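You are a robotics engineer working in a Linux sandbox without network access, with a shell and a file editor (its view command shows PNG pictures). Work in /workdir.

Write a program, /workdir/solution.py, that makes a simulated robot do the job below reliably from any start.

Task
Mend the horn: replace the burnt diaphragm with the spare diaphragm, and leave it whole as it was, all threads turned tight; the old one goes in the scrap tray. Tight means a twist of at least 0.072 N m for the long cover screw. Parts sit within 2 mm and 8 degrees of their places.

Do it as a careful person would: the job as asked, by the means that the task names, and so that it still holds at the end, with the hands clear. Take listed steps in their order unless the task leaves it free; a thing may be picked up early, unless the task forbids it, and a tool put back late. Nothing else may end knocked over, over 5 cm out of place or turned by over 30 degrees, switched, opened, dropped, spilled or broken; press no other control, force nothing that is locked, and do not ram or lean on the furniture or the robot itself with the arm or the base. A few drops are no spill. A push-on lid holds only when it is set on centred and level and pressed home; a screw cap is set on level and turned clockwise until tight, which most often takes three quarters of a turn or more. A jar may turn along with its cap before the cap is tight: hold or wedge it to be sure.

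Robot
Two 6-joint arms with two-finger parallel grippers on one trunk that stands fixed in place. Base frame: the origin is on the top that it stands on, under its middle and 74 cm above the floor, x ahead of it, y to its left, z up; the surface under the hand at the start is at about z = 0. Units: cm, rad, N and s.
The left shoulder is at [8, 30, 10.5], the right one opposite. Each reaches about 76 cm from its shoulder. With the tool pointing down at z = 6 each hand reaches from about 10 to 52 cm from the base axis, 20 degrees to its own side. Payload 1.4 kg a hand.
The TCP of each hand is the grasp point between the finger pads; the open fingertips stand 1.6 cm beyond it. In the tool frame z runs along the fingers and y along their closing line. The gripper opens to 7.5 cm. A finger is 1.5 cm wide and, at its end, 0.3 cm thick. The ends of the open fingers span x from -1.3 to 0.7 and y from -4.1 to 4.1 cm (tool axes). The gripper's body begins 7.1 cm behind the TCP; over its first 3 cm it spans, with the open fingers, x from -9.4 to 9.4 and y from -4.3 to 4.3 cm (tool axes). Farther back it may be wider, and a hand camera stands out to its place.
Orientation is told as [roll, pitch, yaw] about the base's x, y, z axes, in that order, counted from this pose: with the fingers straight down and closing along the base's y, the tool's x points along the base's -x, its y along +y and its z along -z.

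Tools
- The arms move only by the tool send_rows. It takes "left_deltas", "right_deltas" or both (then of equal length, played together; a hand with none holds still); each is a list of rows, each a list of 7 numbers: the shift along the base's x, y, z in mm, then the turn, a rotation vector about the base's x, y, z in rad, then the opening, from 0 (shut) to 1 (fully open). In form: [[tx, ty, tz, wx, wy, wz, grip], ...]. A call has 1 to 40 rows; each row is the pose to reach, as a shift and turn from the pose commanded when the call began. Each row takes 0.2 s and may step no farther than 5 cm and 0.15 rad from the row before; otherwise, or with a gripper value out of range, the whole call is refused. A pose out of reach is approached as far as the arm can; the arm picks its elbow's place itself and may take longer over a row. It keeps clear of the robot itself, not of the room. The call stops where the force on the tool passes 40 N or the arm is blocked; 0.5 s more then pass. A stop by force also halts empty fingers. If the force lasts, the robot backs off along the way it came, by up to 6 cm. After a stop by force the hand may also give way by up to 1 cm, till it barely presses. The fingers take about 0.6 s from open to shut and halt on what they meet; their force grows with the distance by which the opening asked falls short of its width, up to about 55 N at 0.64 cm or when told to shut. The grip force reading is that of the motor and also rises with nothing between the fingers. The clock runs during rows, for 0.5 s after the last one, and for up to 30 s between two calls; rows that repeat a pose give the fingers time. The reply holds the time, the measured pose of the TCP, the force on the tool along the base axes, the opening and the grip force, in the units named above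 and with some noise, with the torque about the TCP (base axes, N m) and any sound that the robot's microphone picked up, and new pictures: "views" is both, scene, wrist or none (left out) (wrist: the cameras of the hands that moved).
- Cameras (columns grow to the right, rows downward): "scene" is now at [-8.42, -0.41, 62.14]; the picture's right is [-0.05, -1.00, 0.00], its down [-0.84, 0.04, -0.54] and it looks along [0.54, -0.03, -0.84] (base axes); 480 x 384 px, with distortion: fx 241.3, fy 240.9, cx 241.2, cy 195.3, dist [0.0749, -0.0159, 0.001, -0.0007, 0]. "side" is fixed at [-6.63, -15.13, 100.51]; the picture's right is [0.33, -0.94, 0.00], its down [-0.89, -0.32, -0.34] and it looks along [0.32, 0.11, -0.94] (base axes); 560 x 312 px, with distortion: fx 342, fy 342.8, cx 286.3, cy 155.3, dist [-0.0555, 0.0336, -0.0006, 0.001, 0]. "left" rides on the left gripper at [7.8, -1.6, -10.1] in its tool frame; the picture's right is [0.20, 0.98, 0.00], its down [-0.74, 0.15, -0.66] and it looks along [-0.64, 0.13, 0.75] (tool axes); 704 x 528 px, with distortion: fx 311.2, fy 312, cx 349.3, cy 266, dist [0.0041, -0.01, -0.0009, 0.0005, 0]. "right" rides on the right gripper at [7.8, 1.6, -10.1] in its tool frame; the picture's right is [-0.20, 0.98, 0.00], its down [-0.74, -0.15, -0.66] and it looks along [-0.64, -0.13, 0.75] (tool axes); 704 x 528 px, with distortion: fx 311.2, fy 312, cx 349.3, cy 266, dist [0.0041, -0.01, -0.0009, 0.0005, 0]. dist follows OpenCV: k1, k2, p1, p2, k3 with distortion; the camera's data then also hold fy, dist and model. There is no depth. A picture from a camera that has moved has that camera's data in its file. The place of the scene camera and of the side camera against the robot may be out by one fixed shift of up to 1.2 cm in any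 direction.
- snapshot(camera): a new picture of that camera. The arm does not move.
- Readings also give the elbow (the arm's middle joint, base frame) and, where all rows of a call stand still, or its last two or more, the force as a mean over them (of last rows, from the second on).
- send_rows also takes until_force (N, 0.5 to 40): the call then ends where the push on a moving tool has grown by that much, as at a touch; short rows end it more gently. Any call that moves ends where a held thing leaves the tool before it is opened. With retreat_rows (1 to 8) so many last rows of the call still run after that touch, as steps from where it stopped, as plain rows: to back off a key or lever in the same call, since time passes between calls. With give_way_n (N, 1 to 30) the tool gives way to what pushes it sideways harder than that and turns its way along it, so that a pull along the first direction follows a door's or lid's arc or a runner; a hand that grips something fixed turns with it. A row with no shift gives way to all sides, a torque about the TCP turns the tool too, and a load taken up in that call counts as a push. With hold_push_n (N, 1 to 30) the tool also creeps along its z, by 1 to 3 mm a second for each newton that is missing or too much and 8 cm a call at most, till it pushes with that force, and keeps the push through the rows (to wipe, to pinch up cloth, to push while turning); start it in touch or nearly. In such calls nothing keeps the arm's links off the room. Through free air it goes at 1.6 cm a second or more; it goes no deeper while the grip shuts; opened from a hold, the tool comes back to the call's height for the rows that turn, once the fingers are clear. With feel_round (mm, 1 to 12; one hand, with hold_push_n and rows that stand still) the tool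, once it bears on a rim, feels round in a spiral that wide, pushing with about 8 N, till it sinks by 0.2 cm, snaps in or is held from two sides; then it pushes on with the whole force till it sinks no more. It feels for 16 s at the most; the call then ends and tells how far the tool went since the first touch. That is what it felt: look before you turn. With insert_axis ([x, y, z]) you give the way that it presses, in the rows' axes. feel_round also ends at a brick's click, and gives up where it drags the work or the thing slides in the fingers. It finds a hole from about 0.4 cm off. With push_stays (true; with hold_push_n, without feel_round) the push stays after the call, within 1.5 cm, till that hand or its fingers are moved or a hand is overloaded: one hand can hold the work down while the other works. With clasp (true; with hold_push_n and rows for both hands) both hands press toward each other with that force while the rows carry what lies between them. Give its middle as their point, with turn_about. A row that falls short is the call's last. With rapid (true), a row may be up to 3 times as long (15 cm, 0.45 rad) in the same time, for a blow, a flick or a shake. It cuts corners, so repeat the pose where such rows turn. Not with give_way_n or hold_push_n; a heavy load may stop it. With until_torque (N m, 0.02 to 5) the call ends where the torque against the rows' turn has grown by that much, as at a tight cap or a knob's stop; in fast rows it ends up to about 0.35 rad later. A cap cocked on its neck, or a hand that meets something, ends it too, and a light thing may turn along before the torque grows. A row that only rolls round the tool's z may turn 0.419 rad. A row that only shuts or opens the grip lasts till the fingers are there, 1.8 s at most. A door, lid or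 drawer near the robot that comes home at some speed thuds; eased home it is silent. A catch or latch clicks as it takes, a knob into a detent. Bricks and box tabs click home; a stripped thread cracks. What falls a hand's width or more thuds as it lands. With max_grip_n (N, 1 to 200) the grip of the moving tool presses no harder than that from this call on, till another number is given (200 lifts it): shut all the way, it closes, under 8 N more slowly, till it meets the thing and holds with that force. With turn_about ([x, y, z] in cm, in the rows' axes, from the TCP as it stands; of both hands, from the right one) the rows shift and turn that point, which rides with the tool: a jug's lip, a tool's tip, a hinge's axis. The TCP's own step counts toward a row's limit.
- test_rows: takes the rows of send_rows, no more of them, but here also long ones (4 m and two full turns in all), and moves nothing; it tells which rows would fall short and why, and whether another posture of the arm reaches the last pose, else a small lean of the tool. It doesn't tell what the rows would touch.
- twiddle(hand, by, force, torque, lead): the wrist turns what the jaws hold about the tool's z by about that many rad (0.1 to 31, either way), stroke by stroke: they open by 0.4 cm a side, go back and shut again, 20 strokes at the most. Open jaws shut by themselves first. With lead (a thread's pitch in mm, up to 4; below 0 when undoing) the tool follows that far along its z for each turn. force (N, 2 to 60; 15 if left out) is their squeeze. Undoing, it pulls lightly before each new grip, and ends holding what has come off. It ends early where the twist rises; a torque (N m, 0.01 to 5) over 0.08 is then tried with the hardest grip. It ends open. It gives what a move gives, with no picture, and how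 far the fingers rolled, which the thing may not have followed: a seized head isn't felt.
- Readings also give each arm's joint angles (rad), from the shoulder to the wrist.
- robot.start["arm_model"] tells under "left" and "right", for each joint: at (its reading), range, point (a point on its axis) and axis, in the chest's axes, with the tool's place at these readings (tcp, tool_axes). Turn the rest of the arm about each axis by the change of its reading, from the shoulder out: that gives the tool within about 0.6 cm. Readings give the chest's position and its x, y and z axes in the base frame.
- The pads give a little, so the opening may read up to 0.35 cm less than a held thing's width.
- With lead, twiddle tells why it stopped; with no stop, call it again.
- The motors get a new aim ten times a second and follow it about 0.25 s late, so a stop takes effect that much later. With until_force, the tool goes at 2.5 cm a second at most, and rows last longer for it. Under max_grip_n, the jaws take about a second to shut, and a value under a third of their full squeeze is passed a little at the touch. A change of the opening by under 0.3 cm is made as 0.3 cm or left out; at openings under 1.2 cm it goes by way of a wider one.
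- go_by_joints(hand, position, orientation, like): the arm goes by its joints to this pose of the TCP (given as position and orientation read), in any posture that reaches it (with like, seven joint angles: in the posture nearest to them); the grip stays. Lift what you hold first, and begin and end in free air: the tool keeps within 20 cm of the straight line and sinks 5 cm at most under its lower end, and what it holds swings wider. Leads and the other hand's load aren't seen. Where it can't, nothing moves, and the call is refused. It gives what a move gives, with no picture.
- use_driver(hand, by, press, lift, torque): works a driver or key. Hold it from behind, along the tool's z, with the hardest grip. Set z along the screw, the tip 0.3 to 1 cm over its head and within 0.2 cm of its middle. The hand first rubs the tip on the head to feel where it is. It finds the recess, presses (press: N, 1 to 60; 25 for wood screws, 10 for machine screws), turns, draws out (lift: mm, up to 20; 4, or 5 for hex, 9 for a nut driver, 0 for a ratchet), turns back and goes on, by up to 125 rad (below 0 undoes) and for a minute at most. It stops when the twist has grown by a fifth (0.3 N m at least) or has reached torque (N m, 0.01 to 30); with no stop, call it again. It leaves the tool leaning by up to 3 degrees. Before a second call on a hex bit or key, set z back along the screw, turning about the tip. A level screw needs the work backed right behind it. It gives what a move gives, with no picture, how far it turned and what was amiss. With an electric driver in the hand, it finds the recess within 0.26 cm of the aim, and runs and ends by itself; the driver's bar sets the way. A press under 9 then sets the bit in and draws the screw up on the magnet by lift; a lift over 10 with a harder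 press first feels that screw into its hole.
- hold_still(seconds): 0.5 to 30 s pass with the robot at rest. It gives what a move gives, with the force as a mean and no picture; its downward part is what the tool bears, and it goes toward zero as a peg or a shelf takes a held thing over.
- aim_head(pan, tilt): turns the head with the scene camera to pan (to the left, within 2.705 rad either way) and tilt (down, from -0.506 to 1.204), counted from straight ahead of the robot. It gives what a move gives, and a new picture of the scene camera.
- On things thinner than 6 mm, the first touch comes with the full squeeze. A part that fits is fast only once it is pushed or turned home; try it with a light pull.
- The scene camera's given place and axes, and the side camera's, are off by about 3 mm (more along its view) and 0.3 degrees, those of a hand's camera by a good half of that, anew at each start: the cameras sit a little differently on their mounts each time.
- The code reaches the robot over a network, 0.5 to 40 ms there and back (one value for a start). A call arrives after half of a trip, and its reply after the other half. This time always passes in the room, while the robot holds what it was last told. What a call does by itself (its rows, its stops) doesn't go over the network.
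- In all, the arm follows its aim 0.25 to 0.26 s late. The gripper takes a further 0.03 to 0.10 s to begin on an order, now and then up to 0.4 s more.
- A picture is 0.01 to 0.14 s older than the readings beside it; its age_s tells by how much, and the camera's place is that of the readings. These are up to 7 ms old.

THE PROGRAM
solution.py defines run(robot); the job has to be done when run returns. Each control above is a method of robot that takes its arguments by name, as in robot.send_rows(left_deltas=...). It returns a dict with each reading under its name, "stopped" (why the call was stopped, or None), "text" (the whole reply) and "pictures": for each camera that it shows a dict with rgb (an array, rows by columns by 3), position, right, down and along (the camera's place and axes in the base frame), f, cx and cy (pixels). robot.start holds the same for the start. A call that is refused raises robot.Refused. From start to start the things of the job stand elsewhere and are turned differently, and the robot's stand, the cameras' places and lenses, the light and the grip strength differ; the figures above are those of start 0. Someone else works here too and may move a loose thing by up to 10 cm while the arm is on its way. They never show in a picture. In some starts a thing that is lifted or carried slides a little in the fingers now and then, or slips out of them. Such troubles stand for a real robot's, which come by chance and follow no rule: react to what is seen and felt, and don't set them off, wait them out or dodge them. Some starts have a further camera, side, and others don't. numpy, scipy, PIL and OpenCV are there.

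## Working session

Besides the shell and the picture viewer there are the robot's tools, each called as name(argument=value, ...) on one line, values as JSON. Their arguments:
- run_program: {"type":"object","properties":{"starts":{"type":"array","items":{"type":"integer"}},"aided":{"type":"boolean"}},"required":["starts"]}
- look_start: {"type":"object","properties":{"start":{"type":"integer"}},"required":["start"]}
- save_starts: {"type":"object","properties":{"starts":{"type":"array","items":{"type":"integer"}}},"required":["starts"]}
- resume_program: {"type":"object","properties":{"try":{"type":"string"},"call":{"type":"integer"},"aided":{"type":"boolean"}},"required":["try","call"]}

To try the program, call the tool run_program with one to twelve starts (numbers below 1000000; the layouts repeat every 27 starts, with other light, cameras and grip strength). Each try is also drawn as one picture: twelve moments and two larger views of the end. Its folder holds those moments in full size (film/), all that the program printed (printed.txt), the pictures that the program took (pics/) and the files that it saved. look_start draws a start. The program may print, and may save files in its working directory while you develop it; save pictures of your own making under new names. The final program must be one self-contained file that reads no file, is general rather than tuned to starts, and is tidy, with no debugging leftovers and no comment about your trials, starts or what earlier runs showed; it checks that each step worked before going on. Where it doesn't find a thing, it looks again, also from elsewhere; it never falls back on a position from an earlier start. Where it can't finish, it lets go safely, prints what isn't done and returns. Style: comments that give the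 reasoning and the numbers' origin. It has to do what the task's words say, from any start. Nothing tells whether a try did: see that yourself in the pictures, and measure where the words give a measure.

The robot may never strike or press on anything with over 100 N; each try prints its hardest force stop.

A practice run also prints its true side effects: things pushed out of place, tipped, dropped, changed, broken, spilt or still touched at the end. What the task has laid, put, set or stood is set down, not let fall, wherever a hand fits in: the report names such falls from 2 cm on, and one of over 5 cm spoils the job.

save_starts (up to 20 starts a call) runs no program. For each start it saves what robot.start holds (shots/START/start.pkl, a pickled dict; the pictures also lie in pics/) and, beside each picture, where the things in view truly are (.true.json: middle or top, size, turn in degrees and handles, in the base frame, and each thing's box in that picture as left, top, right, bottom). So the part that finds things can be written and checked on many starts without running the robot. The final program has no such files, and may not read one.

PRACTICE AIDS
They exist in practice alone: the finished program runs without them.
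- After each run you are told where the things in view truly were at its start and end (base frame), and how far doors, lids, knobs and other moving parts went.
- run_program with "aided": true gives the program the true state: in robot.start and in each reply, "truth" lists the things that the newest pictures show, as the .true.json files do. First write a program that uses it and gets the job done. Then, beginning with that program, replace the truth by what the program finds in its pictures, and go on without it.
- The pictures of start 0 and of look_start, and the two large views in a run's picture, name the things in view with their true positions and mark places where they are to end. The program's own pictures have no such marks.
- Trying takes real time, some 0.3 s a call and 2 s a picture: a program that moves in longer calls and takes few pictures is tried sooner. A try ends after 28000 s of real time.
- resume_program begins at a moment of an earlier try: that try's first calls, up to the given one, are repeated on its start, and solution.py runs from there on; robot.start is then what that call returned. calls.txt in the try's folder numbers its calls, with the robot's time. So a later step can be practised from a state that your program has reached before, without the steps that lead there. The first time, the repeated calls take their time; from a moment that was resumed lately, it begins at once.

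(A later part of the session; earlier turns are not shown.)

View /workdir/runs/090_start333/film.png

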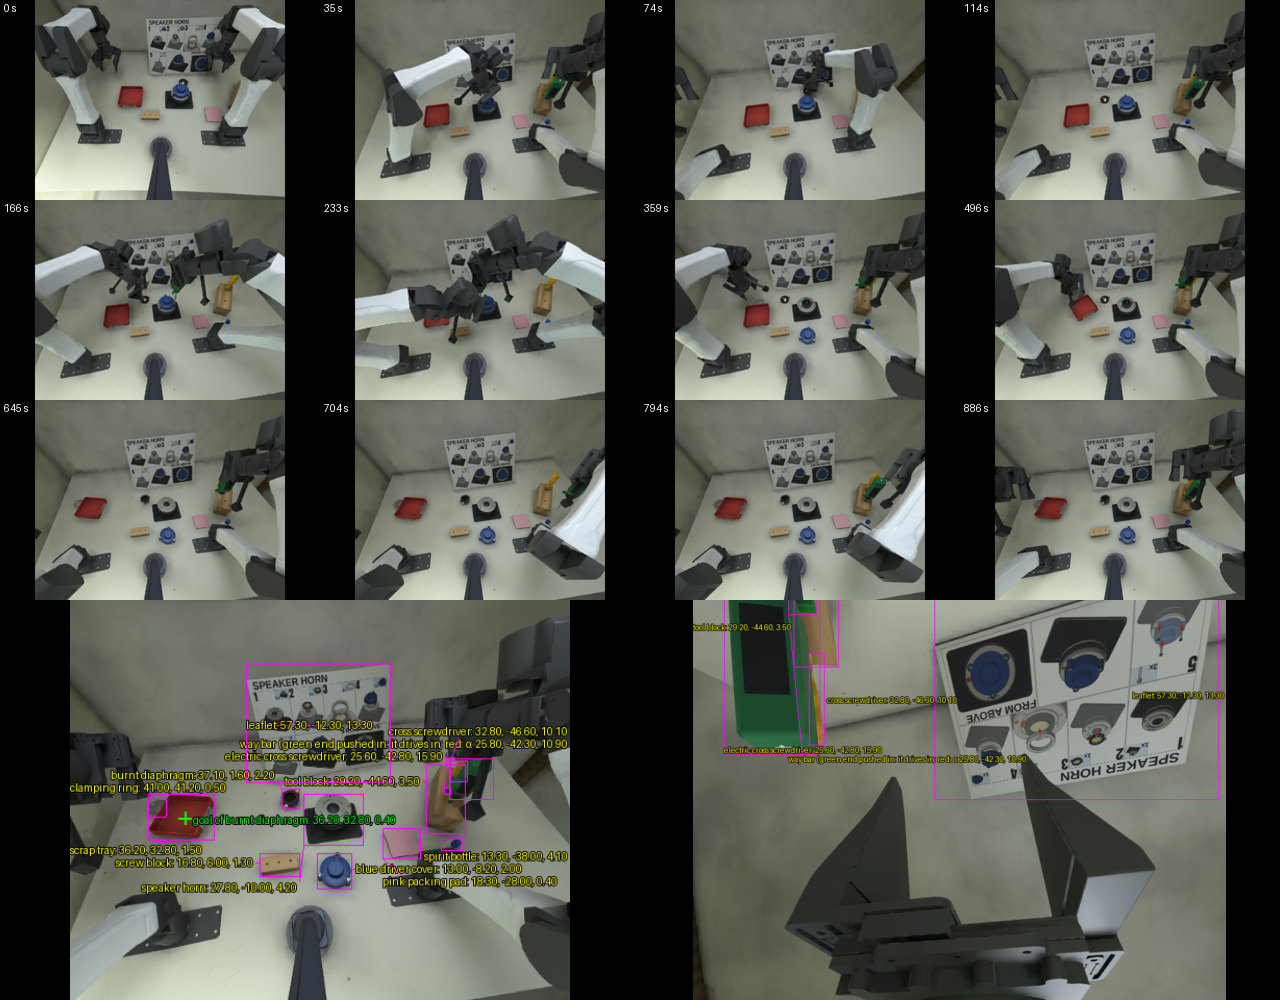

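```bash
cd /workdir && cat src/a_head.py src/e_bench.py
```

```text
import collections
import contextlib
import itertools

import cv2
import numpy as np
from scipy.spatial.distance import cdist


# ---------------------------------------------------------------- geometry
# Poses are 4 x 4 matrices; lengths are in cm and angles in rad throughout.

UP = np.array([0., 0., 1.])


def rot(w):
    return cv2.Rodrigues(np.array(w, float))[0]


def rotvec(R):
    sine = np.array([R[2, 1] - R[1, 2], R[0, 2] - R[2, 0], R[1, 0] - R[0, 1]]) / 2
    size = np.linalg.norm(sine)
    angle = np.arctan2(size, (np.trace(R) - 1) / 2)
    return sine * angle / max(size, 1e-12) if angle < 3 else cv2.Rodrigues(np.array(R))[0].ravel()


def frame(R=np.eye(3), p=(0, 0, 0)):
    T = np.eye(4)
    T[:3, :3], T[:3, 3] = R, p
    return T


def shift(x=0., y=0., z=0.):
    return frame(p=(x, y, z))


def upright(p, yaw=0.):
    return frame(rot(yaw * UP), p)


def turned(yaw):
    return upright(0 * UP, yaw)


def inv(T):
    return frame(T[:3, :3].T, -T[:3, :3].T @ T[:3, 3])


def apply(T, points):
    return np.asarray(points, float) @ T[:3, :3].T + T[:3, 3]


def nudge(T, d):
    """T shifted by d[:3] and turned by d[3:], both in its own axes."""
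    return T @ frame(rot(d[3:]), d[:3])


def gap(A, B):
    """The nudge that takes A to B."""
    D = inv(A) @ B
    return np.r_[D[:3, 3], rotvec(D[:3, :3])]


def blend(A, B, share):
    return nudge(A, share * gap(A, B))


def yaw_of(T):
    return np.arctan2(T[1, 0], T[0, 0])


def heading_of(hand):
    return np.arctan2(-hand[0, 1], hand[1, 1])


def wrap(angle):
    return (angle + np.pi) % (2 * np.pi) - np.pi


def circle(radius, count):
    """That many points (x, y) spread evenly round a circle, the first on the x axis."""
    angles = np.linspace(0, 2 * np.pi, count, endpoint=False)
    return radius * np.c_[np.cos(angles), np.sin(angles)]


def hand_pose(p, heading, tilt):
    """TCP at p, closing line level, fingers leaning by tilt from straight down toward heading."""
    return frame(rot(heading * UP) @ rot([0, -tilt, 0]) @ np.diag([-1., 1., -1.]), p)


# ---------------------------------------------------------------- finding things and moving among them

FLAT = np.array([0, 0, .02, .003, .003, 0])     # how well a thing on the table keeps to its plane
ASLANT = np.array([0, 0, .5, .12, .12, 0])      # the same for a part that may lie on something or lean on it
NUDGE = np.array([.8, .8, 0, 0, 0, .1])         # how far a touch may push a thing along the table
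SLIP = np.repeat([.4, .1], 3)                   # how far a thing may shift on what it stands on
SLIDE = np.array([.12, .02, .12, .01, .03, .01])    # the same in the fingers, where it mostly swings about the pinch
LEAFLET_FACE = np.array([-.85, 0, .53])         # the leaflet leans back by a little over 30 degrees
WALL = 4.5                                      # from the table's left end to the wall beside it


class Bench:
    """The arms and the things on the table."""

    def __init__(self, robot):
        self.robot, self.belief = robot, Belief()
        self.arms = self.left, self.right = [Arm(robot, self.belief, side) for side in ('left', 'right')]
        self.left.other, self.right.other = self.right, self.left
        self.things = {name: Thing(self.belief, name, solids) for name, solids in MODELS.items()}
        self.horn, self.cover, self.ring, self.burnt, self.spare, self.driver, self.block, self.tray, self.pad = \
            list(self.things.values())[:9]
        self.diaphragms = self.burnt, self.spare
        self.false_leads, self.left_end = [], np.inf

    @property
    def back(self):
        """How far ahead the table is free: the leaflet stands behind the horn and its parts, a finger's breadth off."""
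        return max((thing.pose[0, 3] + (11 if thing is self.horn else 5.5) for thing in self.known()
                    if thing is self.horn or thing.name in PARTS), default=70)

    def known(self, *but):
        return [thing for thing in self.things.values() if thing.found and thing not in but]

    def making_way(self, arm):
        """The other arm, unless it holds something: plans need not mind where it is now."""
        return [] if arm.other.held else [arm.other]

    def picture(self, arm):
        view, other = arm.view(), arm.other
        hide_spheres(view, other.spheres(other.q, other.hand(load=False), True))
        return view

    def overview(self):
        """The head camera's picture of the whole table, with the arms swung out of its way."""
        for arm in self.arms:
            self.travel(arm, arm.folded(-.8 * arm.mirror))
        view = View(self.robot.aim_head(pan=-.15, tilt=.95)['pictures']['scene'])
        for arm in self.arms:
            hide_spheres(view, arm.spheres(arm.q, arm.hand(load=False), True))
        return view

    def fit(self, view, arm, thing, again=False):
        """Refine a thing's pose by a picture from that hand; False if it isn't seen."""
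        camera = inv(arm.pose @ arm.mount)
        guess, others = camera @ thing.pose, [(t.solids, camera @ t.pose) for t in self.known(thing)]
        G = thing.slopes() - carried(arm.pose, thing.pose) @ arm.slopes()
        # The models and the camera's mount are good to about 0.2 mm and 0.1 degree.
        doubt = G @ self.belief.cov @ G.T + np.diag(np.repeat([.02, .002], 3) ** 2)
        fit, upset = Fit(view, thing.solids, guess, doubt, others), (0, np.zeros(6))
        keyed = thing in (self.cover, *self.diaphragms)
        turn = tab_turn(view, thing.solids, fit.pose, others) if keyed and not again else 0
        if turn:
            thing.local = thing.local @ turned(turn + gap(guess, fit.pose)[5])
            thing.loosen([0, 0, 0, 0, 0, .04])
            return self.fit(view, arm, thing, again=True)
        # Where that fits poorly, a joint may have jumped across its backlash, as it does when its load
        # changes sides; or the thing may have been nudged or have slid in the fingers.
        unsure = [a for a in self.arms if a not in view.gauged and abs(G[:, a.place]).max() > 1e-6]
        joints = np.hstack([np.zeros((6, 0)), *(G[:, a.place][:, :6] for a in unsure)])
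        jump = 2 * Arm.BACKLASH
        doubt = doubt + jump ** 2 * joints @ joints.T
        held = thing.holder in self.arms
        for move in [np.zeros(6)] * bool(unsure) + [4 * SLIDE if held else SLIP if thing.holder else NUDGE]:
            if fit.share < .85:
                wider = Fit(view, thing.solids, guess, doubt + thing.scatter(move, held), others)
                if wider.sound() and wider.count > 1.2 * fit.count + 3:
                    fit, upset = wider, (jump, move)
        if not fit.sound():
            return False
        view.gauged += unsure
        for jumper in unsure:
            jumper.loosen(upset[0])
        thing.loosen(upset[1], held)
        self.belief.update(G, fit.prior, gap(guess, fit.pose), fit.doubt)
        thing.last_seen = thing.pose
        return True

    def see(self, arm, *things):
        """Take a picture with that hand and refine these things by it; gives those that were seen."""
        view = self.picture(arm)
        return [thing for thing in things if self.fit(view, arm, thing)]

    def see_turn(self, arm, thing, pivot, limit):
        """Look for a thing that may have turned, by up to limit degrees, about an upright through its point pivot."""
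        view = self.picture(arm)
        camera, doubt = inv(view.pose), thing.scatter([.4, .4, .2, .01, .01, .06])
        riders = [t for t in self.known() if t.holder is thing]
        others = [(t.solids, camera @ t.pose) for t in self.known(thing, *riders)]

        def tried(move):
            T = camera @ thing.pose @ move
            return Fit(view, thing.solids, T, doubt, others + [(t.solids, T @ t.local) for t in riders])

        still = tried(np.eye(4))
        if still.share < .85:
            fits = [tried(shift(*pivot) @ turned(turn) @ inv(shift(*pivot)))
                    for turn in np.radians(range(-limit, limit, 10))]
            best = max(fits, key=lambda fit: fit.share * fit.sound())
            if best.share > max(still.share, .7):
                thing.correct(gap(camera @ thing.pose, best.pose) * [1, 1, 0, 0, 0, 1])
                thing.loosen([.3, .3, 0, 0, 0, .03])
        return self.fit(view, arm, thing)

    def leads(self, view, label, thing):
        """The poses from which a fit of a thing is worth trying."""
        if thing in self.diaphragms:
            leads = [lead @ turned(turn) for lead in dark_rings(view, [2.3], thing is self.spare)[:5]
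                     for turn in (0, -.3, .3)]
        elif thing is self.ring:
            # It mirrors the table, but the shadow along it makes a dark ring.
            leads = [upright(lead[:3, 3], yaw_of(thing.last_seen)) for lead in dark_rings(view, [1.9, 2.4, 2.9])
                     if np.linalg.norm((lead - thing.last_seen)[:2, 3]) < 18]
        elif thing is self.horn and self.cover.holder is not thing:
            # With no colour to go by, the 10 cm round its last place are combed.
            leads = [upright([*thing.last_seen[:2, 3] + step, 0], yaw_of(thing.last_seen))
                     for step in itertools.product((0, -4, 4, -8, 8, -12, 12), repeat=2)]
        else:
            colour, spot, areas, turns = SIGNS[thing.name]
            yaw = yaw_of(thing.pose) if thing is self.cover else 0
            leads = [upright(place, yaw + np.radians(turn)) @ shift(*-np.array(spot))
                     for place in patches(view, label, colour, spot[2], areas) for turn in turns]
        return [lead for lead in leads if self.may_stand(thing, lead)]

    def may_stand(self, thing, pose):
        """Whether a place is in reach, not taken by something else and not yet looked at in vain."""
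        place = pose[:3, 3]
        return (min(arm.range_of(pose) for arm in self.arms) < 56
                and all(solid.distance(place[None])[0] > 1 for solid in FIXTURES)
                and all(np.linalg.norm(place - lead) > 3 for t, lead in self.false_leads if t is thing)
                and all(solid.distance(apply(inv(t.pose), [place + .6 * UP]))[0] > .3
                        for t in self.known(thing, self.pad, self.tray) if t.holder is None for solid in t.solids))

    def search(self, view, thing):
        """Look all over a picture for a thing that stands on the table; False if it isn't there."""
        label, camera = labels(view), inv(view.pose)
        riders = [t for t in self.things.values() if t.holder is thing]
        others = [(t.solids, camera @ t.pose) for t in self.known(thing, *riders)]
        small = thing in (self.ring, *self.diaphragms)
        rest = ASLANT if small or thing is self.cover else FLAT
        doubt = np.diag(np.array([1.5, 1.5, .6, .03, .03, .3]) ** 2 + rest ** 2)
        best, pose = .35, None
        for lead in self.leads(view, label, thing):
            T = camera @ lead
            if small and T[2, 3] > 50:
                # From this far its edges blur together, so the lead is taken on trust if it is in sight.
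                if pose is None and cast(others, apply(T, [UP]))[0][0] > 1:
                    pose = lead
                continue
            fit = Fit(view, thing.solids, T, doubt, others + [(t.solids, T @ t.local) for t in riders])
            if fit.share > best and fit.count > 15:
                scene = [(thing.solids, fit.pose), *((t.solids, fit.pose @ t.local) for t in riders)]
                rating = fit.share * agreement(view, label, scene)
                if rating > best:
                    best, pose = rating, view.pose @ fit.pose
        if pose is not None:
            # The head camera's place may be out by 1.2 cm, and a hand's as much before its first look.
            thing.put(upright([*pose[:2, 3], 0], yaw_of(pose)), rest + [1.2, 1.2, 0, 0, 0, .1])
        return pose is not None

    def hunt(self, thing):
        """Find a thing with the head camera or else with the hands', which also see behind the horn."""
        if self.search(self.overview(), thing):
            return
        for swing, arm in itertools.product((1., .4, -.3), self.arms):
            if not arm.held:
                self.travel(arm, arm.folded(swing * arm.mirror) + [0, .14, .05, 0, 0, 0])
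                view = self.picture(arm)
                if thing is not self.horn and self.horn.found:
                    self.fit(view, arm, self.horn)
                    view.pose = arm.pose @ arm.mount
                if self.search(view, thing):
                    return
        raise GiveUp(f'the {thing.name} is nowhere to be seen')

    def viewpoints(self, arm, thing):
        """Readings from which that hand's camera has a clear sight of a thing, the nearest first."""
        middle = apply(thing.pose, (thing.corners.min(0) + thing.corners.max(0)) / 2)
        others = [(t.solids, t.pose) for t in self.known(thing, arm.held) if t.holder is not thing]
        others.append(([Drum('black', 8, (0, 17), arm.points[0, :2])], np.eye(4)))     # the arm's own shoulder
        # A load hides the middle of the picture, so a hand that holds something looks past it.
        aside = 8 if arm.held else 0
        stances = (.3, 2, 11), (.3, 4, 16), (.6, 9, 16), (.6, 13, 22), (.6, 14, 26), (.1, -1, 9)
        for (tilt, back, height), swing in itertools.product(stances, (0, .6, -.6, 1.2, -1.2)):
            pose = upright([*middle[:2], 0], arm.bearing(middle) + swing) @ hand_pose([-back, aside, height], 0, tilt)
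            q, eye = arm.reach(pose), (pose @ arm.mount)[:3, 3]
            if q is not None and self.room(arm, [q], ignore=self.making_way(arm))[0] > 3:
                rays = middle + [[2, 0, 0], [-2, 0, 0], [0, 2, 0], [0, -2, 0]] - eye
                if cast([(solids, shift(*-eye) @ T) for solids, T in others], rays)[0].min() > .95:
                    yield q

    def inspect(self, thing, *arms):
        """Look at a standing thing with the first of arms that can, and find it again if it isn't there."""
        self.false_leads = []
        for _ in range(4):
            for arm, q in itertools.islice(((arm, q) for arm in arms for q in self.viewpoints(arm, thing)), 2):
                self.stand_back(arm.other)
                self.travel(arm, q)
                view, before = self.picture(arm), thing.pose
                # A diaphragm's round outline fits at any turn, so its turn is always sought anew.
                if thing not in self.diaphragms and self.fit(view, arm, thing):
                    return
                if self.search(view, thing) and self.fit(view, arm, thing):
                    if np.linalg.norm(gap(before, thing.pose)[:2]) < 4:
                        return
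                    break
            else:
                self.false_leads.append((thing, thing.pose[:3, 3]))
                self.hunt(thing)
        raise GiveUp(f'the {thing.name} can not be seen well')

    def room(self, arm, readings, hand=None, ignore=()):
        """At each of these readings, the least distance from the arm and its load to anything else."""
        hand, other = arm.hand() if hand is None else hand, arm.other
        spheres = np.array([arm.spheres(q, hand) for q in readings])
        points = spheres[..., :3].reshape(-1, 3)
        gaps = [points[:, 2], self.left_end + WALL - points[:, 1], (points - [self.back, 0, 0]) @ LEAFLET_FACE]
        gaps += [solid.distance(points) for solid in FIXTURES]
        if other not in ignore:
            # The robot itself keeps its arms about 2 cm farther apart than they need.
            far = other.spheres(other.q, other.hand(), True)
            gaps.append((cdist(points, far[:, :3]) - far[:, 3]).min(1) - 2)
        for thing in self.known(arm.held, other.held, *ignore):
            local = apply(inv(thing.pose), points)
            gaps += [solid.distance(local) for solid in thing.solids]
        return (np.min(gaps, 0).reshape(len(readings), -1) - spheres[..., 3]).min(1)

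    def way(self, arm, stop):
        """A short way to the readings stop that keeps 2 cm from everything, or less only near its ends."""
        ends = arm.q, stop
        rooms = self.room(arm, ends)

        def free(a, b):
            readings = np.linspace(a, b, int(abs(b - a).max() / .05) + 2)
            near = np.min([room + 8 * abs(readings - end).max(1) for room, end in zip(rooms, ends)], 0)
            return (self.room(arm, readings) > np.minimum(near, 2.2) - .2).all()

        def turnings(q, draws):
            lifted = [q - SHOULDER * lift for lift in (0, .12, .25, .4)]
            drawn_in = [q + share * (arm.folded(q[0] * arm.mirror) - q) for share in (.5, 1)]
            drawn = lifted[2] + np.random.default_rng(0).normal(0, [.2, .2, .2, .3, .2, .7], (draws, 6))
            options = np.clip([*lifted, *drawn_in, *drawn], arm.limits[:, 0] + .04, arm.limits[:, 1] - .04)
            return [q, *(option for option in options[1:] if free(q, option))]

        def length(way):
            return np.linalg.norm(np.diff(way, axis=0) * [1, 1, 1, .5, .5, .3], axis=1).sum()

        if free(*ends):
            return [stop]
        for draws in (0, 40):
            ways = [np.array([arm.q, a, b, stop]) for a, b in itertools.product(*(turnings(q, draws) for q in ends))]
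            for way in sorted(ways, key=length):
                if free(way[1], way[2]):
                    return [b for a, b in zip(way, way[1:]) if (a != b).any()]
        raise GiveUp(f'there is no free way for the {arm.side} arm')

    def travel(self, arm, goal):
        """Move to a pose or to joint readings, round whatever is in the way."""
        stop = goal if goal.shape == (6,) else arm.reach(goal)
        if stop is None:
            raise GiveUp(f'the {arm.side} hand can not reach {goal[:3, 3].round(1)}')
        for _ in range(3):
            if abs(stop - arm.q).max() < .025:
                return
            if arm.glide(self.way(arm, stop)):
                # In free air no joint trails by twice its play, unless the robot's aim has shifted.
                arm.trim += arm.lead() - np.clip(arm.lead(), -2 * arm.PLAY, 2 * arm.PLAY)
                return
            if not arm.reply['stopped']:
                # The robot's guard against meeting itself cut the move short: up and outward leads away from that.
                with contextlib.suppress(GiveUp):
                    arm.go(shift(*rot(arm.bearing(arm.pose[:3, 3]) * UP) @ [2, 0, 2]) @ arm.pose)
        raise GiveUp(f'the {arm.side} arm is held up on its way')

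    def stand_back(self, arm):
        """Take an empty hand out of the other's way."""
        if not arm.held:
            self.travel(arm, arm.folded(-.3 * arm.mirror))

    def survey(self):
        """Fold the arms away and find what is on the table."""
        for arm in self.arms:
            # Nothing is known yet, so each arm rises in its own plane with its fingers drawn in.
            arm.grip(1.5)
            arm.glide([arm.q - .45 * SHOULDER, arm.folded(0)])
            arm.grip(7.5)
        self.cover.put(shift(z=PLATE), [.04, .04, .02, .003, .003, .01], self.horn)
        self.driver.put(shift(*STAND), [.15, .15, .03, .02, .02, .1], self.block)
        view = self.overview()
        self.left_end = table_end(view)
        for name in ('horn', 'tool block', 'scrap tray', 'screw block', 'pad', 'bottle', 'spare diaphragm'):
            self.search(view, self.things[name])
        for thing in (self.horn, self.block, self.tray, self.spare):
            if not thing.found:
                self.hunt(thing)
        # The horn is large and plain to see, so it is the best thing to gauge each arm's errors by.
        for arm in self.arms:
            self.inspect(self.horn, arm)
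```

```bash
cd /workdir && cat src/f_parts.py
```

```text
# ---------------------------------------------------------------- handling the horn's parts

# seat: height of its underside in the horn. grip: height of the pinch on it; the fingers end 0.85 cm
# lower, just above what lies beneath. hover: height over the seat at which it touches nothing yet.
# The weights (N) are reckoned from how far the wrist gives under each.
Part = collections.namedtuple('Part', 'seat grip width opening squeeze hover weight')
DIAPHRAGM = Part(PLATE, 1.37, 5.4, 7.5, 15, .7, .1)
PARTS = {'cover': Part(PLATE, 3.45, 3.9, 5.4, 20, 1.05, .9), 'ring': Part(9., 1.1, 5.4, 7.5, 15, .5, .3),
         'burnt diaphragm': DIAPHRAGM, 'spare diaphragm': DIAPHRAGM}

# A way to hold a part: the arm, and the pose of its hand in the part's axes.
Grip = collections.namedtuple('Grip', 'arm pose')


class Fitter(Bench):
    """Moves parts between the horn and the table."""

    def __init__(self, robot):
        super().__init__(robot)
        self.failed = []    # (arm, pose of its hand) of each grip that went wrong
        self.blocked = []   # the spots where a part could not be lowered to the table
        self.knocked = False    # whether something has fallen since the parts in the horn were looked at
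        self.lifted = False     # whether the cover has been lifted before

    def seat_of(self, part):
        return self.horn.pose @ shift(z=PARTS[part.name].seat)

    def cramped(self, place):
        """Whether a place is so near an arm's foot that the robot's guard may refuse a grip there."""
        return min(arm.range_of(place) for arm in self.arms) < 21

    def opening(self, part, place):
        return PARTS[part.name].width + 1 if self.cramped(place) else PARTS[part.name].opening

    def space(self, part, grip, place):
        """The room round the open hand at a part in that place, and on its way down; -1 if it is out of reach."""
        arm, pose = grip.arm, place @ grip.pose
        if abs(wrap(heading_of(pose) - arm.bearing(pose[:3, 3]))) > 1.8:
            return -1
        low = arm.reach(pose)
        high = None if low is None else arm.solve(shift(z=5) @ pose, low)
        if high is None:
            return -1
        hand = hand_spheres(arm.mirror, self.opening(part, place), False)
        return self.room(arm, np.linspace(low, high, 3), hand, [part, *self.making_way(arm)]).min()

    def grips(self, part, options, place, needed=.7):
        """The grips (arm, heading, tilt) of options for which there is room with the part in that place.

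        The roomiest come first, but those like one that has failed come last.
        """
        def failures(grip):
            return sum(arm is grip.arm and np.linalg.norm(gap(place @ grip.pose, pose) * np.repeat([1, 10], 3)) < 3
                       for arm, pose in self.failed)

        grips = [Grip(arm, hand_pose(PARTS[part.name].grip * UP, heading, tilt) @ shift(*-PINCH))
                 for arm, heading, tilt in options]
        rated = [(min(self.space(part, grip, place), 2), grip) for grip in grips]
        rated.sort(key=lambda pair: 5 * failures(pair[1]) - pair[0])
        return [grip for space, grip in rated if space > needed]

    def permitted(self, part, grips):
        """Those of the grips that the robot's guard allows where the part lies."""
        if not self.cramped(part.pose):
            return grips
        for arm in self.arms:
            self.stand_back(arm)
            if not arm.held:
                arm.grip(self.opening(part, part.pose))
        return [grip for grip in grips if grip.arm.permits(part.pose @ grip.pose)]

    def horn_heading(self):
        """The left hand's heading at the horn: straight from its arm, but well off the diaphragm's tabs."""
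        return np.clip(self.left.bearing(self.horn.pose[:3, 3]) - yaw_of(self.horn.pose), -1.3, -.9)

    def horn_grips(self, part, place, needed=.7):
        """The left hand's grips on a part in that place that also serve at the horn."""
        # Leaning more reaches farther, but brings the hand's camera within 1.5 cm of the table.
        lean = np.interp(self.left.range_of(self.horn.pose), (52, 57), (.6, .76))
        options = [(self.left, self.horn_heading() + swing, lean) for swing in (0, -.1, .1, -.2, .2)]
        return [grip for grip in self.grips(part, options, place, needed)
                if self.left.reach(shift(z=5) @ self.seat_of(part) @ grip.pose) is not None]

    def any_grips(self, part, arms):
        """The grips by which a part can be lifted from where it lies."""
        if part.holder is self.horn:
            return self.horn_grips(part, part.pose)
        # Closing within 40 degrees of the line of a diaphragm's tabs would meet the tabs.
        headings = [a for a in np.radians(range(0, 360, 15)) if part not in self.diaphragms or abs(np.sin(a)) > .64]
        options = []
        for arm, tilt in itertools.product(arms, (.3, .1, .6, .75, -.2, -.4)):
            ahead = arm.bearing(part.pose[:3, 3]) - yaw_of(part.pose)
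            options += [(arm, heading, tilt) for heading in sorted(headings, key=lambda a: abs(wrap(a - ahead)))]
        return self.permitted(part, self.grips(part, options, part.pose))

    def spots(self, part):
        """Free places on the table in easy reach of the left hand, the roomier and nearer first."""
        foot = self.left.points[0] * [1, 1, 0]
        spots = np.array([foot + radius * np.array([np.cos(a), np.sin(a), 0])
                          for radius in range(26, 47, 4) for a in np.arange(-1.5, .9, .1)])
        gaps = [self.left_end - spots[:, 1], *(solid.distance(spots) for solid in FIXTURES + self.blocked)]
        for thing in self.known(part):
            gaps += [solid.distance(apply(inv(thing.pose), spots)) for solid in thing.solids]
            if thing is self.tray or thing.name in PARTS and thing.holder is None:
                # The hand's camera needs the 14 cm before each thing that the hand has yet to visit.
                toward = (foot - thing.pose[:3, 3]) / np.linalg.norm(foot - thing.pose[:3, 3])
                gaps.append(cdist(spots, thing.pose[:3, 3] + np.outer([6, 10, 14], toward)).min(1) - 2.5)
        free = np.min(gaps, 0) - abs(part.corners[:, :2]).max()
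        cost = .1 * np.linalg.norm(spots - part.pose[:3, 3], axis=1) - np.minimum(free, 4)
        usable = (free > 1.5) & (spots[:, 0] < self.back - 6)
        return [spots[k] for k in np.argsort(cost) if usable[k] and not self.cramped(upright(spots[k]))]

    def waiting_place(self, part, grips):
        """One of the grips, and a place for a part from which the left hand can later put it into the horn.

        If no single move turns it far enough, this gives one that turns it part of the way.
        """
        spots = self.spots(part)[:40]
        for needed, turns in ((1.9, (0, .35, -.35, .7, -.7)), (1.1, (0, .35, -.35, .7, -.7, 1.4, -1.4, 2.1, -2.1))):
            for turn, spot in itertools.product(turns, spots):
                place = upright(spot, self.left.bearing(spot) - self.horn_heading() + turn)
                if abs(turn) > 1 or self.horn_grips(part, place, needed):
                    for grip in grips:
                        if self.space(part, grip, place) > needed:
                            return grip, place
        raise GiveUp(f'there is no room to move the {part.name}')

    def approach(self, part, grip):
        """Bring the open fingers round a part, looking on the way; False if that doesn't come off."""
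        arm = grip.arm
        self.stand_back(arm.other)
        self.travel(arm, arm.above(part.pose @ grip.pose, 5))
        arm.grip(self.opening(part, part.pose))
        for rise in (2, .2, None):
            if part not in self.see(arm, *self.sights(part)):
                return False
            if rise is not None:
                arm.go(arm.above(part.pose @ grip.pose, rise), pace=.8)
        arm.settle(part.pose @ grip.pose, (.15, .15, .1), .025)
        return np.linalg.norm(gap(arm.pose, part.pose @ grip.pose)[:3]) < .5

    def sights(self, part):
        return [self.horn, part] if part.holder is self.horn else [part]

    def pick(self, part, grip):
        """Take a part and lift it clear; False if it wasn't where expected or wasn't caught."""
        arm, size, holder, opening = grip.arm, PARTS[part.name], part.holder, self.opening(part, part.pose)
        if self.approach(part, grip):
            arm.grip(0, max_grip_n=size.squeeze)
            if abs(arm.width - size.width) < .35:
                self.take(arm, part)
                arm.forces['weight'] = (part.local[:3, 3], size.weight * UP)
                if part is not self.cover or holder is None or self.cover_comes_free():
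                    arm.dip(3)
                    self.check_load(arm, *[holder] * bool(holder))
                    return True
                arm.dip(size.seat - part.pose[2, 3])
                part.hand_to(holder)
                arm.let_go(opening)
                arm.dip(3)
                raise HeldDown('a screw holds the cover down')
            arm.grip(opening)
        self.failed.append((arm, part.pose @ grip.pose))
        arm.dip(3)
        arm.grip(7.5)
        return False

    def cover_comes_free(self):
        """Lift the cover a little. If a screw holds, it stays down, tilts, or drags the light horn along."""
        if self.lifted:
            return self.tug()
        before, self.lifted = self.horn.pose, True
        if self.left.dip(1.6) > .7 or not self.check_load(self.left, self.horn):
            return False
        lift = gap(self.seat_of(self.cover), self.cover.pose)
        return lift[2] > .8 and np.linalg.norm(lift[3:5]) < .15 and np.linalg.norm(gap(before, self.horn.pose)[:3]) < .5

    def tug(self):
        """Pull on the cover till it rises. Screws that have dropped back into their threads hold with 6 to 12 N."""
        arm, start = self.left, self.left.q
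        arm.grip(0, max_grip_n=50)
        for force in np.arange(1.5, 15, 1.5):
            arm.forces['tug'] = (self.cover.local[:3, 3], force * UP)
            arm.send([start + arm.trim + arm.strain(start)] * 3)
            risen = self.cover.pose[2, 3] > PLATE + 1.5
            if risen:
                break
        del arm.forces['tug']
        arm.grip(0, max_grip_n=PARTS['cover'].squeeze)
        self.horn.loosen(NUDGE)
        return risen

    def take(self, arm, thing):
        """The fingers have closed on a thing, which moves it a little."""
        arm.held, arm.held_width = thing, arm.width
        thing.hand_to(arm)
        thing.loosen([.1, .1, .05, .02, .02, .03])

    def check_load(self, arm, *others):
        """Look how the held part sits in the fingers now; gives those of the others that were seen."""
        view, part = self.picture(arm), arm.held
        part.loosen(SLIDE, in_fingers=True)
        self.fit(view, arm, part)
        return [thing for thing in others if self.fit(view, arm, thing)]

    def set_down(self, arm, place):
        """Stand the held part on the table or in the tray; False, and still held, if it doesn't come down."""
        part = arm.held
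        self.travel(arm, arm.above(place @ inv(part.local), 4.5))
        self.check_load(arm)
        arm.go(arm.above(place @ inv(part.local), 1.2))
        # Aiming 2.5 mm too low makes sure of the touch and presses with a newton or two.
        if arm.dip(place[2, 3] - part.pose[2, 3] - .25) > 1:
            self.blocked.append(Drum('table', 2, (0, 1), place[:2, 3]))
            arm.dip(3.5)
            return False
        part.put(upright([*part.pose[:2, 3], place[2, 3]], yaw_of(part.pose)), FLAT + [.4, .4, 0, 0, 0, .03])
        arm.let_go(self.opening(part, place), gently=True)
        arm.dip(3.5)
        self.see(arm, part)
        arm.grip(7.5)
        return True

    def sits(self, part):
        """Whether a part is within 1.6 mm of its seat, level to 2 degrees and turned by less than 5.

        The task allows 2 mm and 8 degrees; the rest is left for the camera's error.
        """
        miss = gap(self.seat_of(part), part.pose)
        turn = 0 if part is self.ring else abs(miss[5])
        return np.linalg.norm(miss[:3]) < .16 and np.linalg.norm(miss[3:5]) < .035 and turn < .09

    def screw_play(self):
        """How far the held cover's screws hang off the middles of their lugs, on the mean of those that show."""
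        view, offsets = self.picture(self.left), []
        self.fit(view, self.left, self.cover)
        # A head rests flat on its lug, whose bore is 1.1 mm wider all round than the screw.
        T, doubt = inv(self.left.mount) @ self.cover.local, np.diag(np.square([.05, .05, .01, .001, .001, .001]))
        for place in [T @ shift(*at, LUG) for at in BOLTS]:
            fit = Fit(view, SCREW_HEAD, place, doubt, [(SHELL, T)])
            if fit.share > .6 and fit.count > 40:
                offsets.append(gap(place, fit.pose)[:2].clip(-.11, .11))
        return np.mean(offsets, 0) if offsets else np.zeros(2)

    def hover(self, part, rise, aside=(0, 0)):
        """The left hand's pose that has a part that far over its seat: the cover level, the others ready to dip."""
        seated = self.seat_of(part) @ shift(*aside) @ inv(part.local)
        if part is self.cover:
            return shift(z=rise) @ seated
        # As the wrist gives, a dip ends about 0.8 mm farther out than it is aimed.
        short = rot(heading_of(seated) * UP) @ [-.08, 0, 0]
        return self.left.above(shift(*short) @ seated, rise, part.local[:3, 3])

    def line_up(self, part):
        """Bring the held part just over its seat; False if the horn is lost from sight on the way."""
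        arm, low = self.left, PARTS[part.name].hover
        self.travel(arm, self.hover(part, 5))
        # On the way down the hand overshoots by 3 mm, and by as much again with its first correction.
        for rise in (2.8, low + (.65 if part is self.cover else .3), None):
            if not self.check_load(arm, self.horn):
                return False
            if rise is not None:
                arm.go(self.hover(part, rise), pace=.8)
        # A screw that meets its hole a millimetre off may spring out, so the cover is aimed by its screws.
        aside, within = (-self.screw_play(), (.035, .035, .2)) if part is self.cover else ((0, 0), (.06, .06, .12))
        for _ in range(4):
            arm.settle(self.hover(part, low, aside), within, .012, part.local[:3, 3])
            if len(self.see(arm, self.horn, part)) < 2:
                return False
            miss = np.linalg.norm((part.pose - self.hover(part, low, aside) @ part.local)[:2, 3])
            if miss < 1.5 * within[0]:
                break
        return miss < .15

    def seat(self, part):
        """Set the held part into the horn and let go; True if it then sits in its place."""
        arm, size = self.left, PARTS[part.name]
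        for _ in range(3):
            if self.line_up(part):
                break
            arm.dip(size.seat + 5 - part.pose[2, 3])
            self.inspect(self.horn, arm)
        else:
            raise GiveUp(f'the {part.name} could not be lined up with the horn')
        # The cover's screws hang 5 mm out of it. Held while they enter their threads, it wrenches them aside,
        # so it is let go with their tips just over the holes, and they guide it home.
        if part is not self.cover:
            arm.dip(size.seat - .05 - part.pose[2, 3], part.local[:3, 3])
        part.put(upright(size.seat * UP, yaw_of(inv(self.horn.pose) @ part.pose)), np.repeat([.15, .03], 3), self.horn)
        if part is self.cover:
            arm.release(size.opening)
        else:
            arm.let_go(size.opening, gently=True)
        arm.dip(3)
        seen = self.see(arm, self.horn, part)
        arm.grip(7.5)
        return len(seen) == 2 and self.sits(part)

    def nearest_arms(self, part):
        return sorted((arm for arm in self.arms if not arm.held), key=lambda arm: arm.range_of(part.pose))

    def persist(self, part, attempt):
        """Repeat an attempt at a part till it works, finding the part anew each time."""
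        for _ in range(9):
            if part.holder is None:
                self.inspect(part, *self.nearest_arms(part))
            try:
                if attempt(part):
                    return
            except Dropped as trouble:
                print(f'{trouble}; looking for it')
                self.recover(part)
            if part.holder is self.horn and not self.in_horn(part):
                self.recover(part)
        raise GiveUp(f'the {part.name} could not be moved')

    def recover(self, part):
        """A part has fallen: it is looked for under the hand, all over the table, and in the horn."""
        holder, part.last_seen, fell = part.holder, part.pose, inv(self.horn.pose) @ part.pose
        part.put(upright([*part.pose[:2, 3], 0], yaw_of(part.pose)), ASLANT + [2, 2, 0, 0, 0, .3])
        self.knocked = True
        if holder in self.arms:
            holder.let_go(7.5)
            holder.dip(3)
        try:
            self.inspect(part, *self.nearest_arms(part))
        except GiveUp:
            lead = part.pose
            if not self.find_in_horn(part, fell):
                part.put(lead, ASLANT + [2, 2, 0, 0, 0, .3])
                raise

    def find_in_horn(self, part, fell):
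        """Whether a part that fell from that pose over the horn is seen in its seat or near it."""
        for share in (0, .5, 1):
            place = upright([*share * fell[:2, 3].clip(-4, 4), PARTS[part.name].seat], yaw_of(fell))
            part.put(place, ASLANT + [.7, .7, 0, 0, 0, .2], self.horn)
            if self.in_horn(part):
                return True
        return False

    def in_horn(self, part):
        """Look at the horn; True if a part is seen about where it is thought to lie in it."""
        self.inspect(self.horn, self.left)
        # The ring's outline also fits the diaphragm, but then comes out far lower than its seat.
        return bool(self.see(self.left, part)) and part.local[2, 3] > PARTS[part.name].seat - .25

    def park_part(self, part):
        """Move a part to where it can wait for the left hand."""
        grip, place = self.waiting_place(part, self.any_grips(part, self.nearest_arms(part)))
        if not self.pick(part, grip):
            return False
        while not self.set_down(grip.arm, place):
            place = self.waiting_place(part, [grip])[1]
        return True

    def make_ready(self, part):
        """True if the left hand can take a part the right way round for the horn; else it is moved."""
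        if not self.cramped(part.pose) and self.horn_grips(part, part.pose, 1):
            return True
        self.park_part(part)
        return False

    def in_tray(self, part):
        return abs(gap(self.tray.pose, part.pose)[:2]).max() < 4.5

    def scrap(self, part):
        """Lay a part in the middle of the scrap tray."""
        self.inspect(self.tray, self.left)
        grips = self.any_grips(part, [self.left])
        if not grips:
            # It may have slipped into the tray and lie too near a wall for the fingers.
            return self.in_tray(part)
        if not self.pick(part, grips[0]):
            return False
        for _ in range(3):
            self.inspect(self.tray, self.left)
            floor = apply(self.tray.pose, .4 * UP)
            places = [upright(floor, self.left.bearing(floor) - heading_of(grips[0].pose) + turn)
                      for turn in (0, .3, -.3, .6, -.6)]
            if self.set_down(self.left, max(places, key=lambda place: min(self.space(part, grips[0], place), 1.3))):
                return self.in_tray(part)
        raise GiveUp(f'the {part.name} does not come down into the tray')

    def install(self, part):
        """Put a part into the horn."""
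        beneath = {self.ring: self.spare, self.cover: self.ring}.get(part)
        if part.holder is None and beneath and self.knocked:
            self.knocked = False
            if not self.in_horn(beneath):
                self.recover(beneath)
            if not self.sits(beneath):
                self.persist(beneath, self.install)
            return False
        if part.holder is None and not self.make_ready(part):
            return False
        grips = self.horn_grips(part, part.pose)
        return bool(grips) and self.pick(part, grips[0]) and self.seat(part)
```

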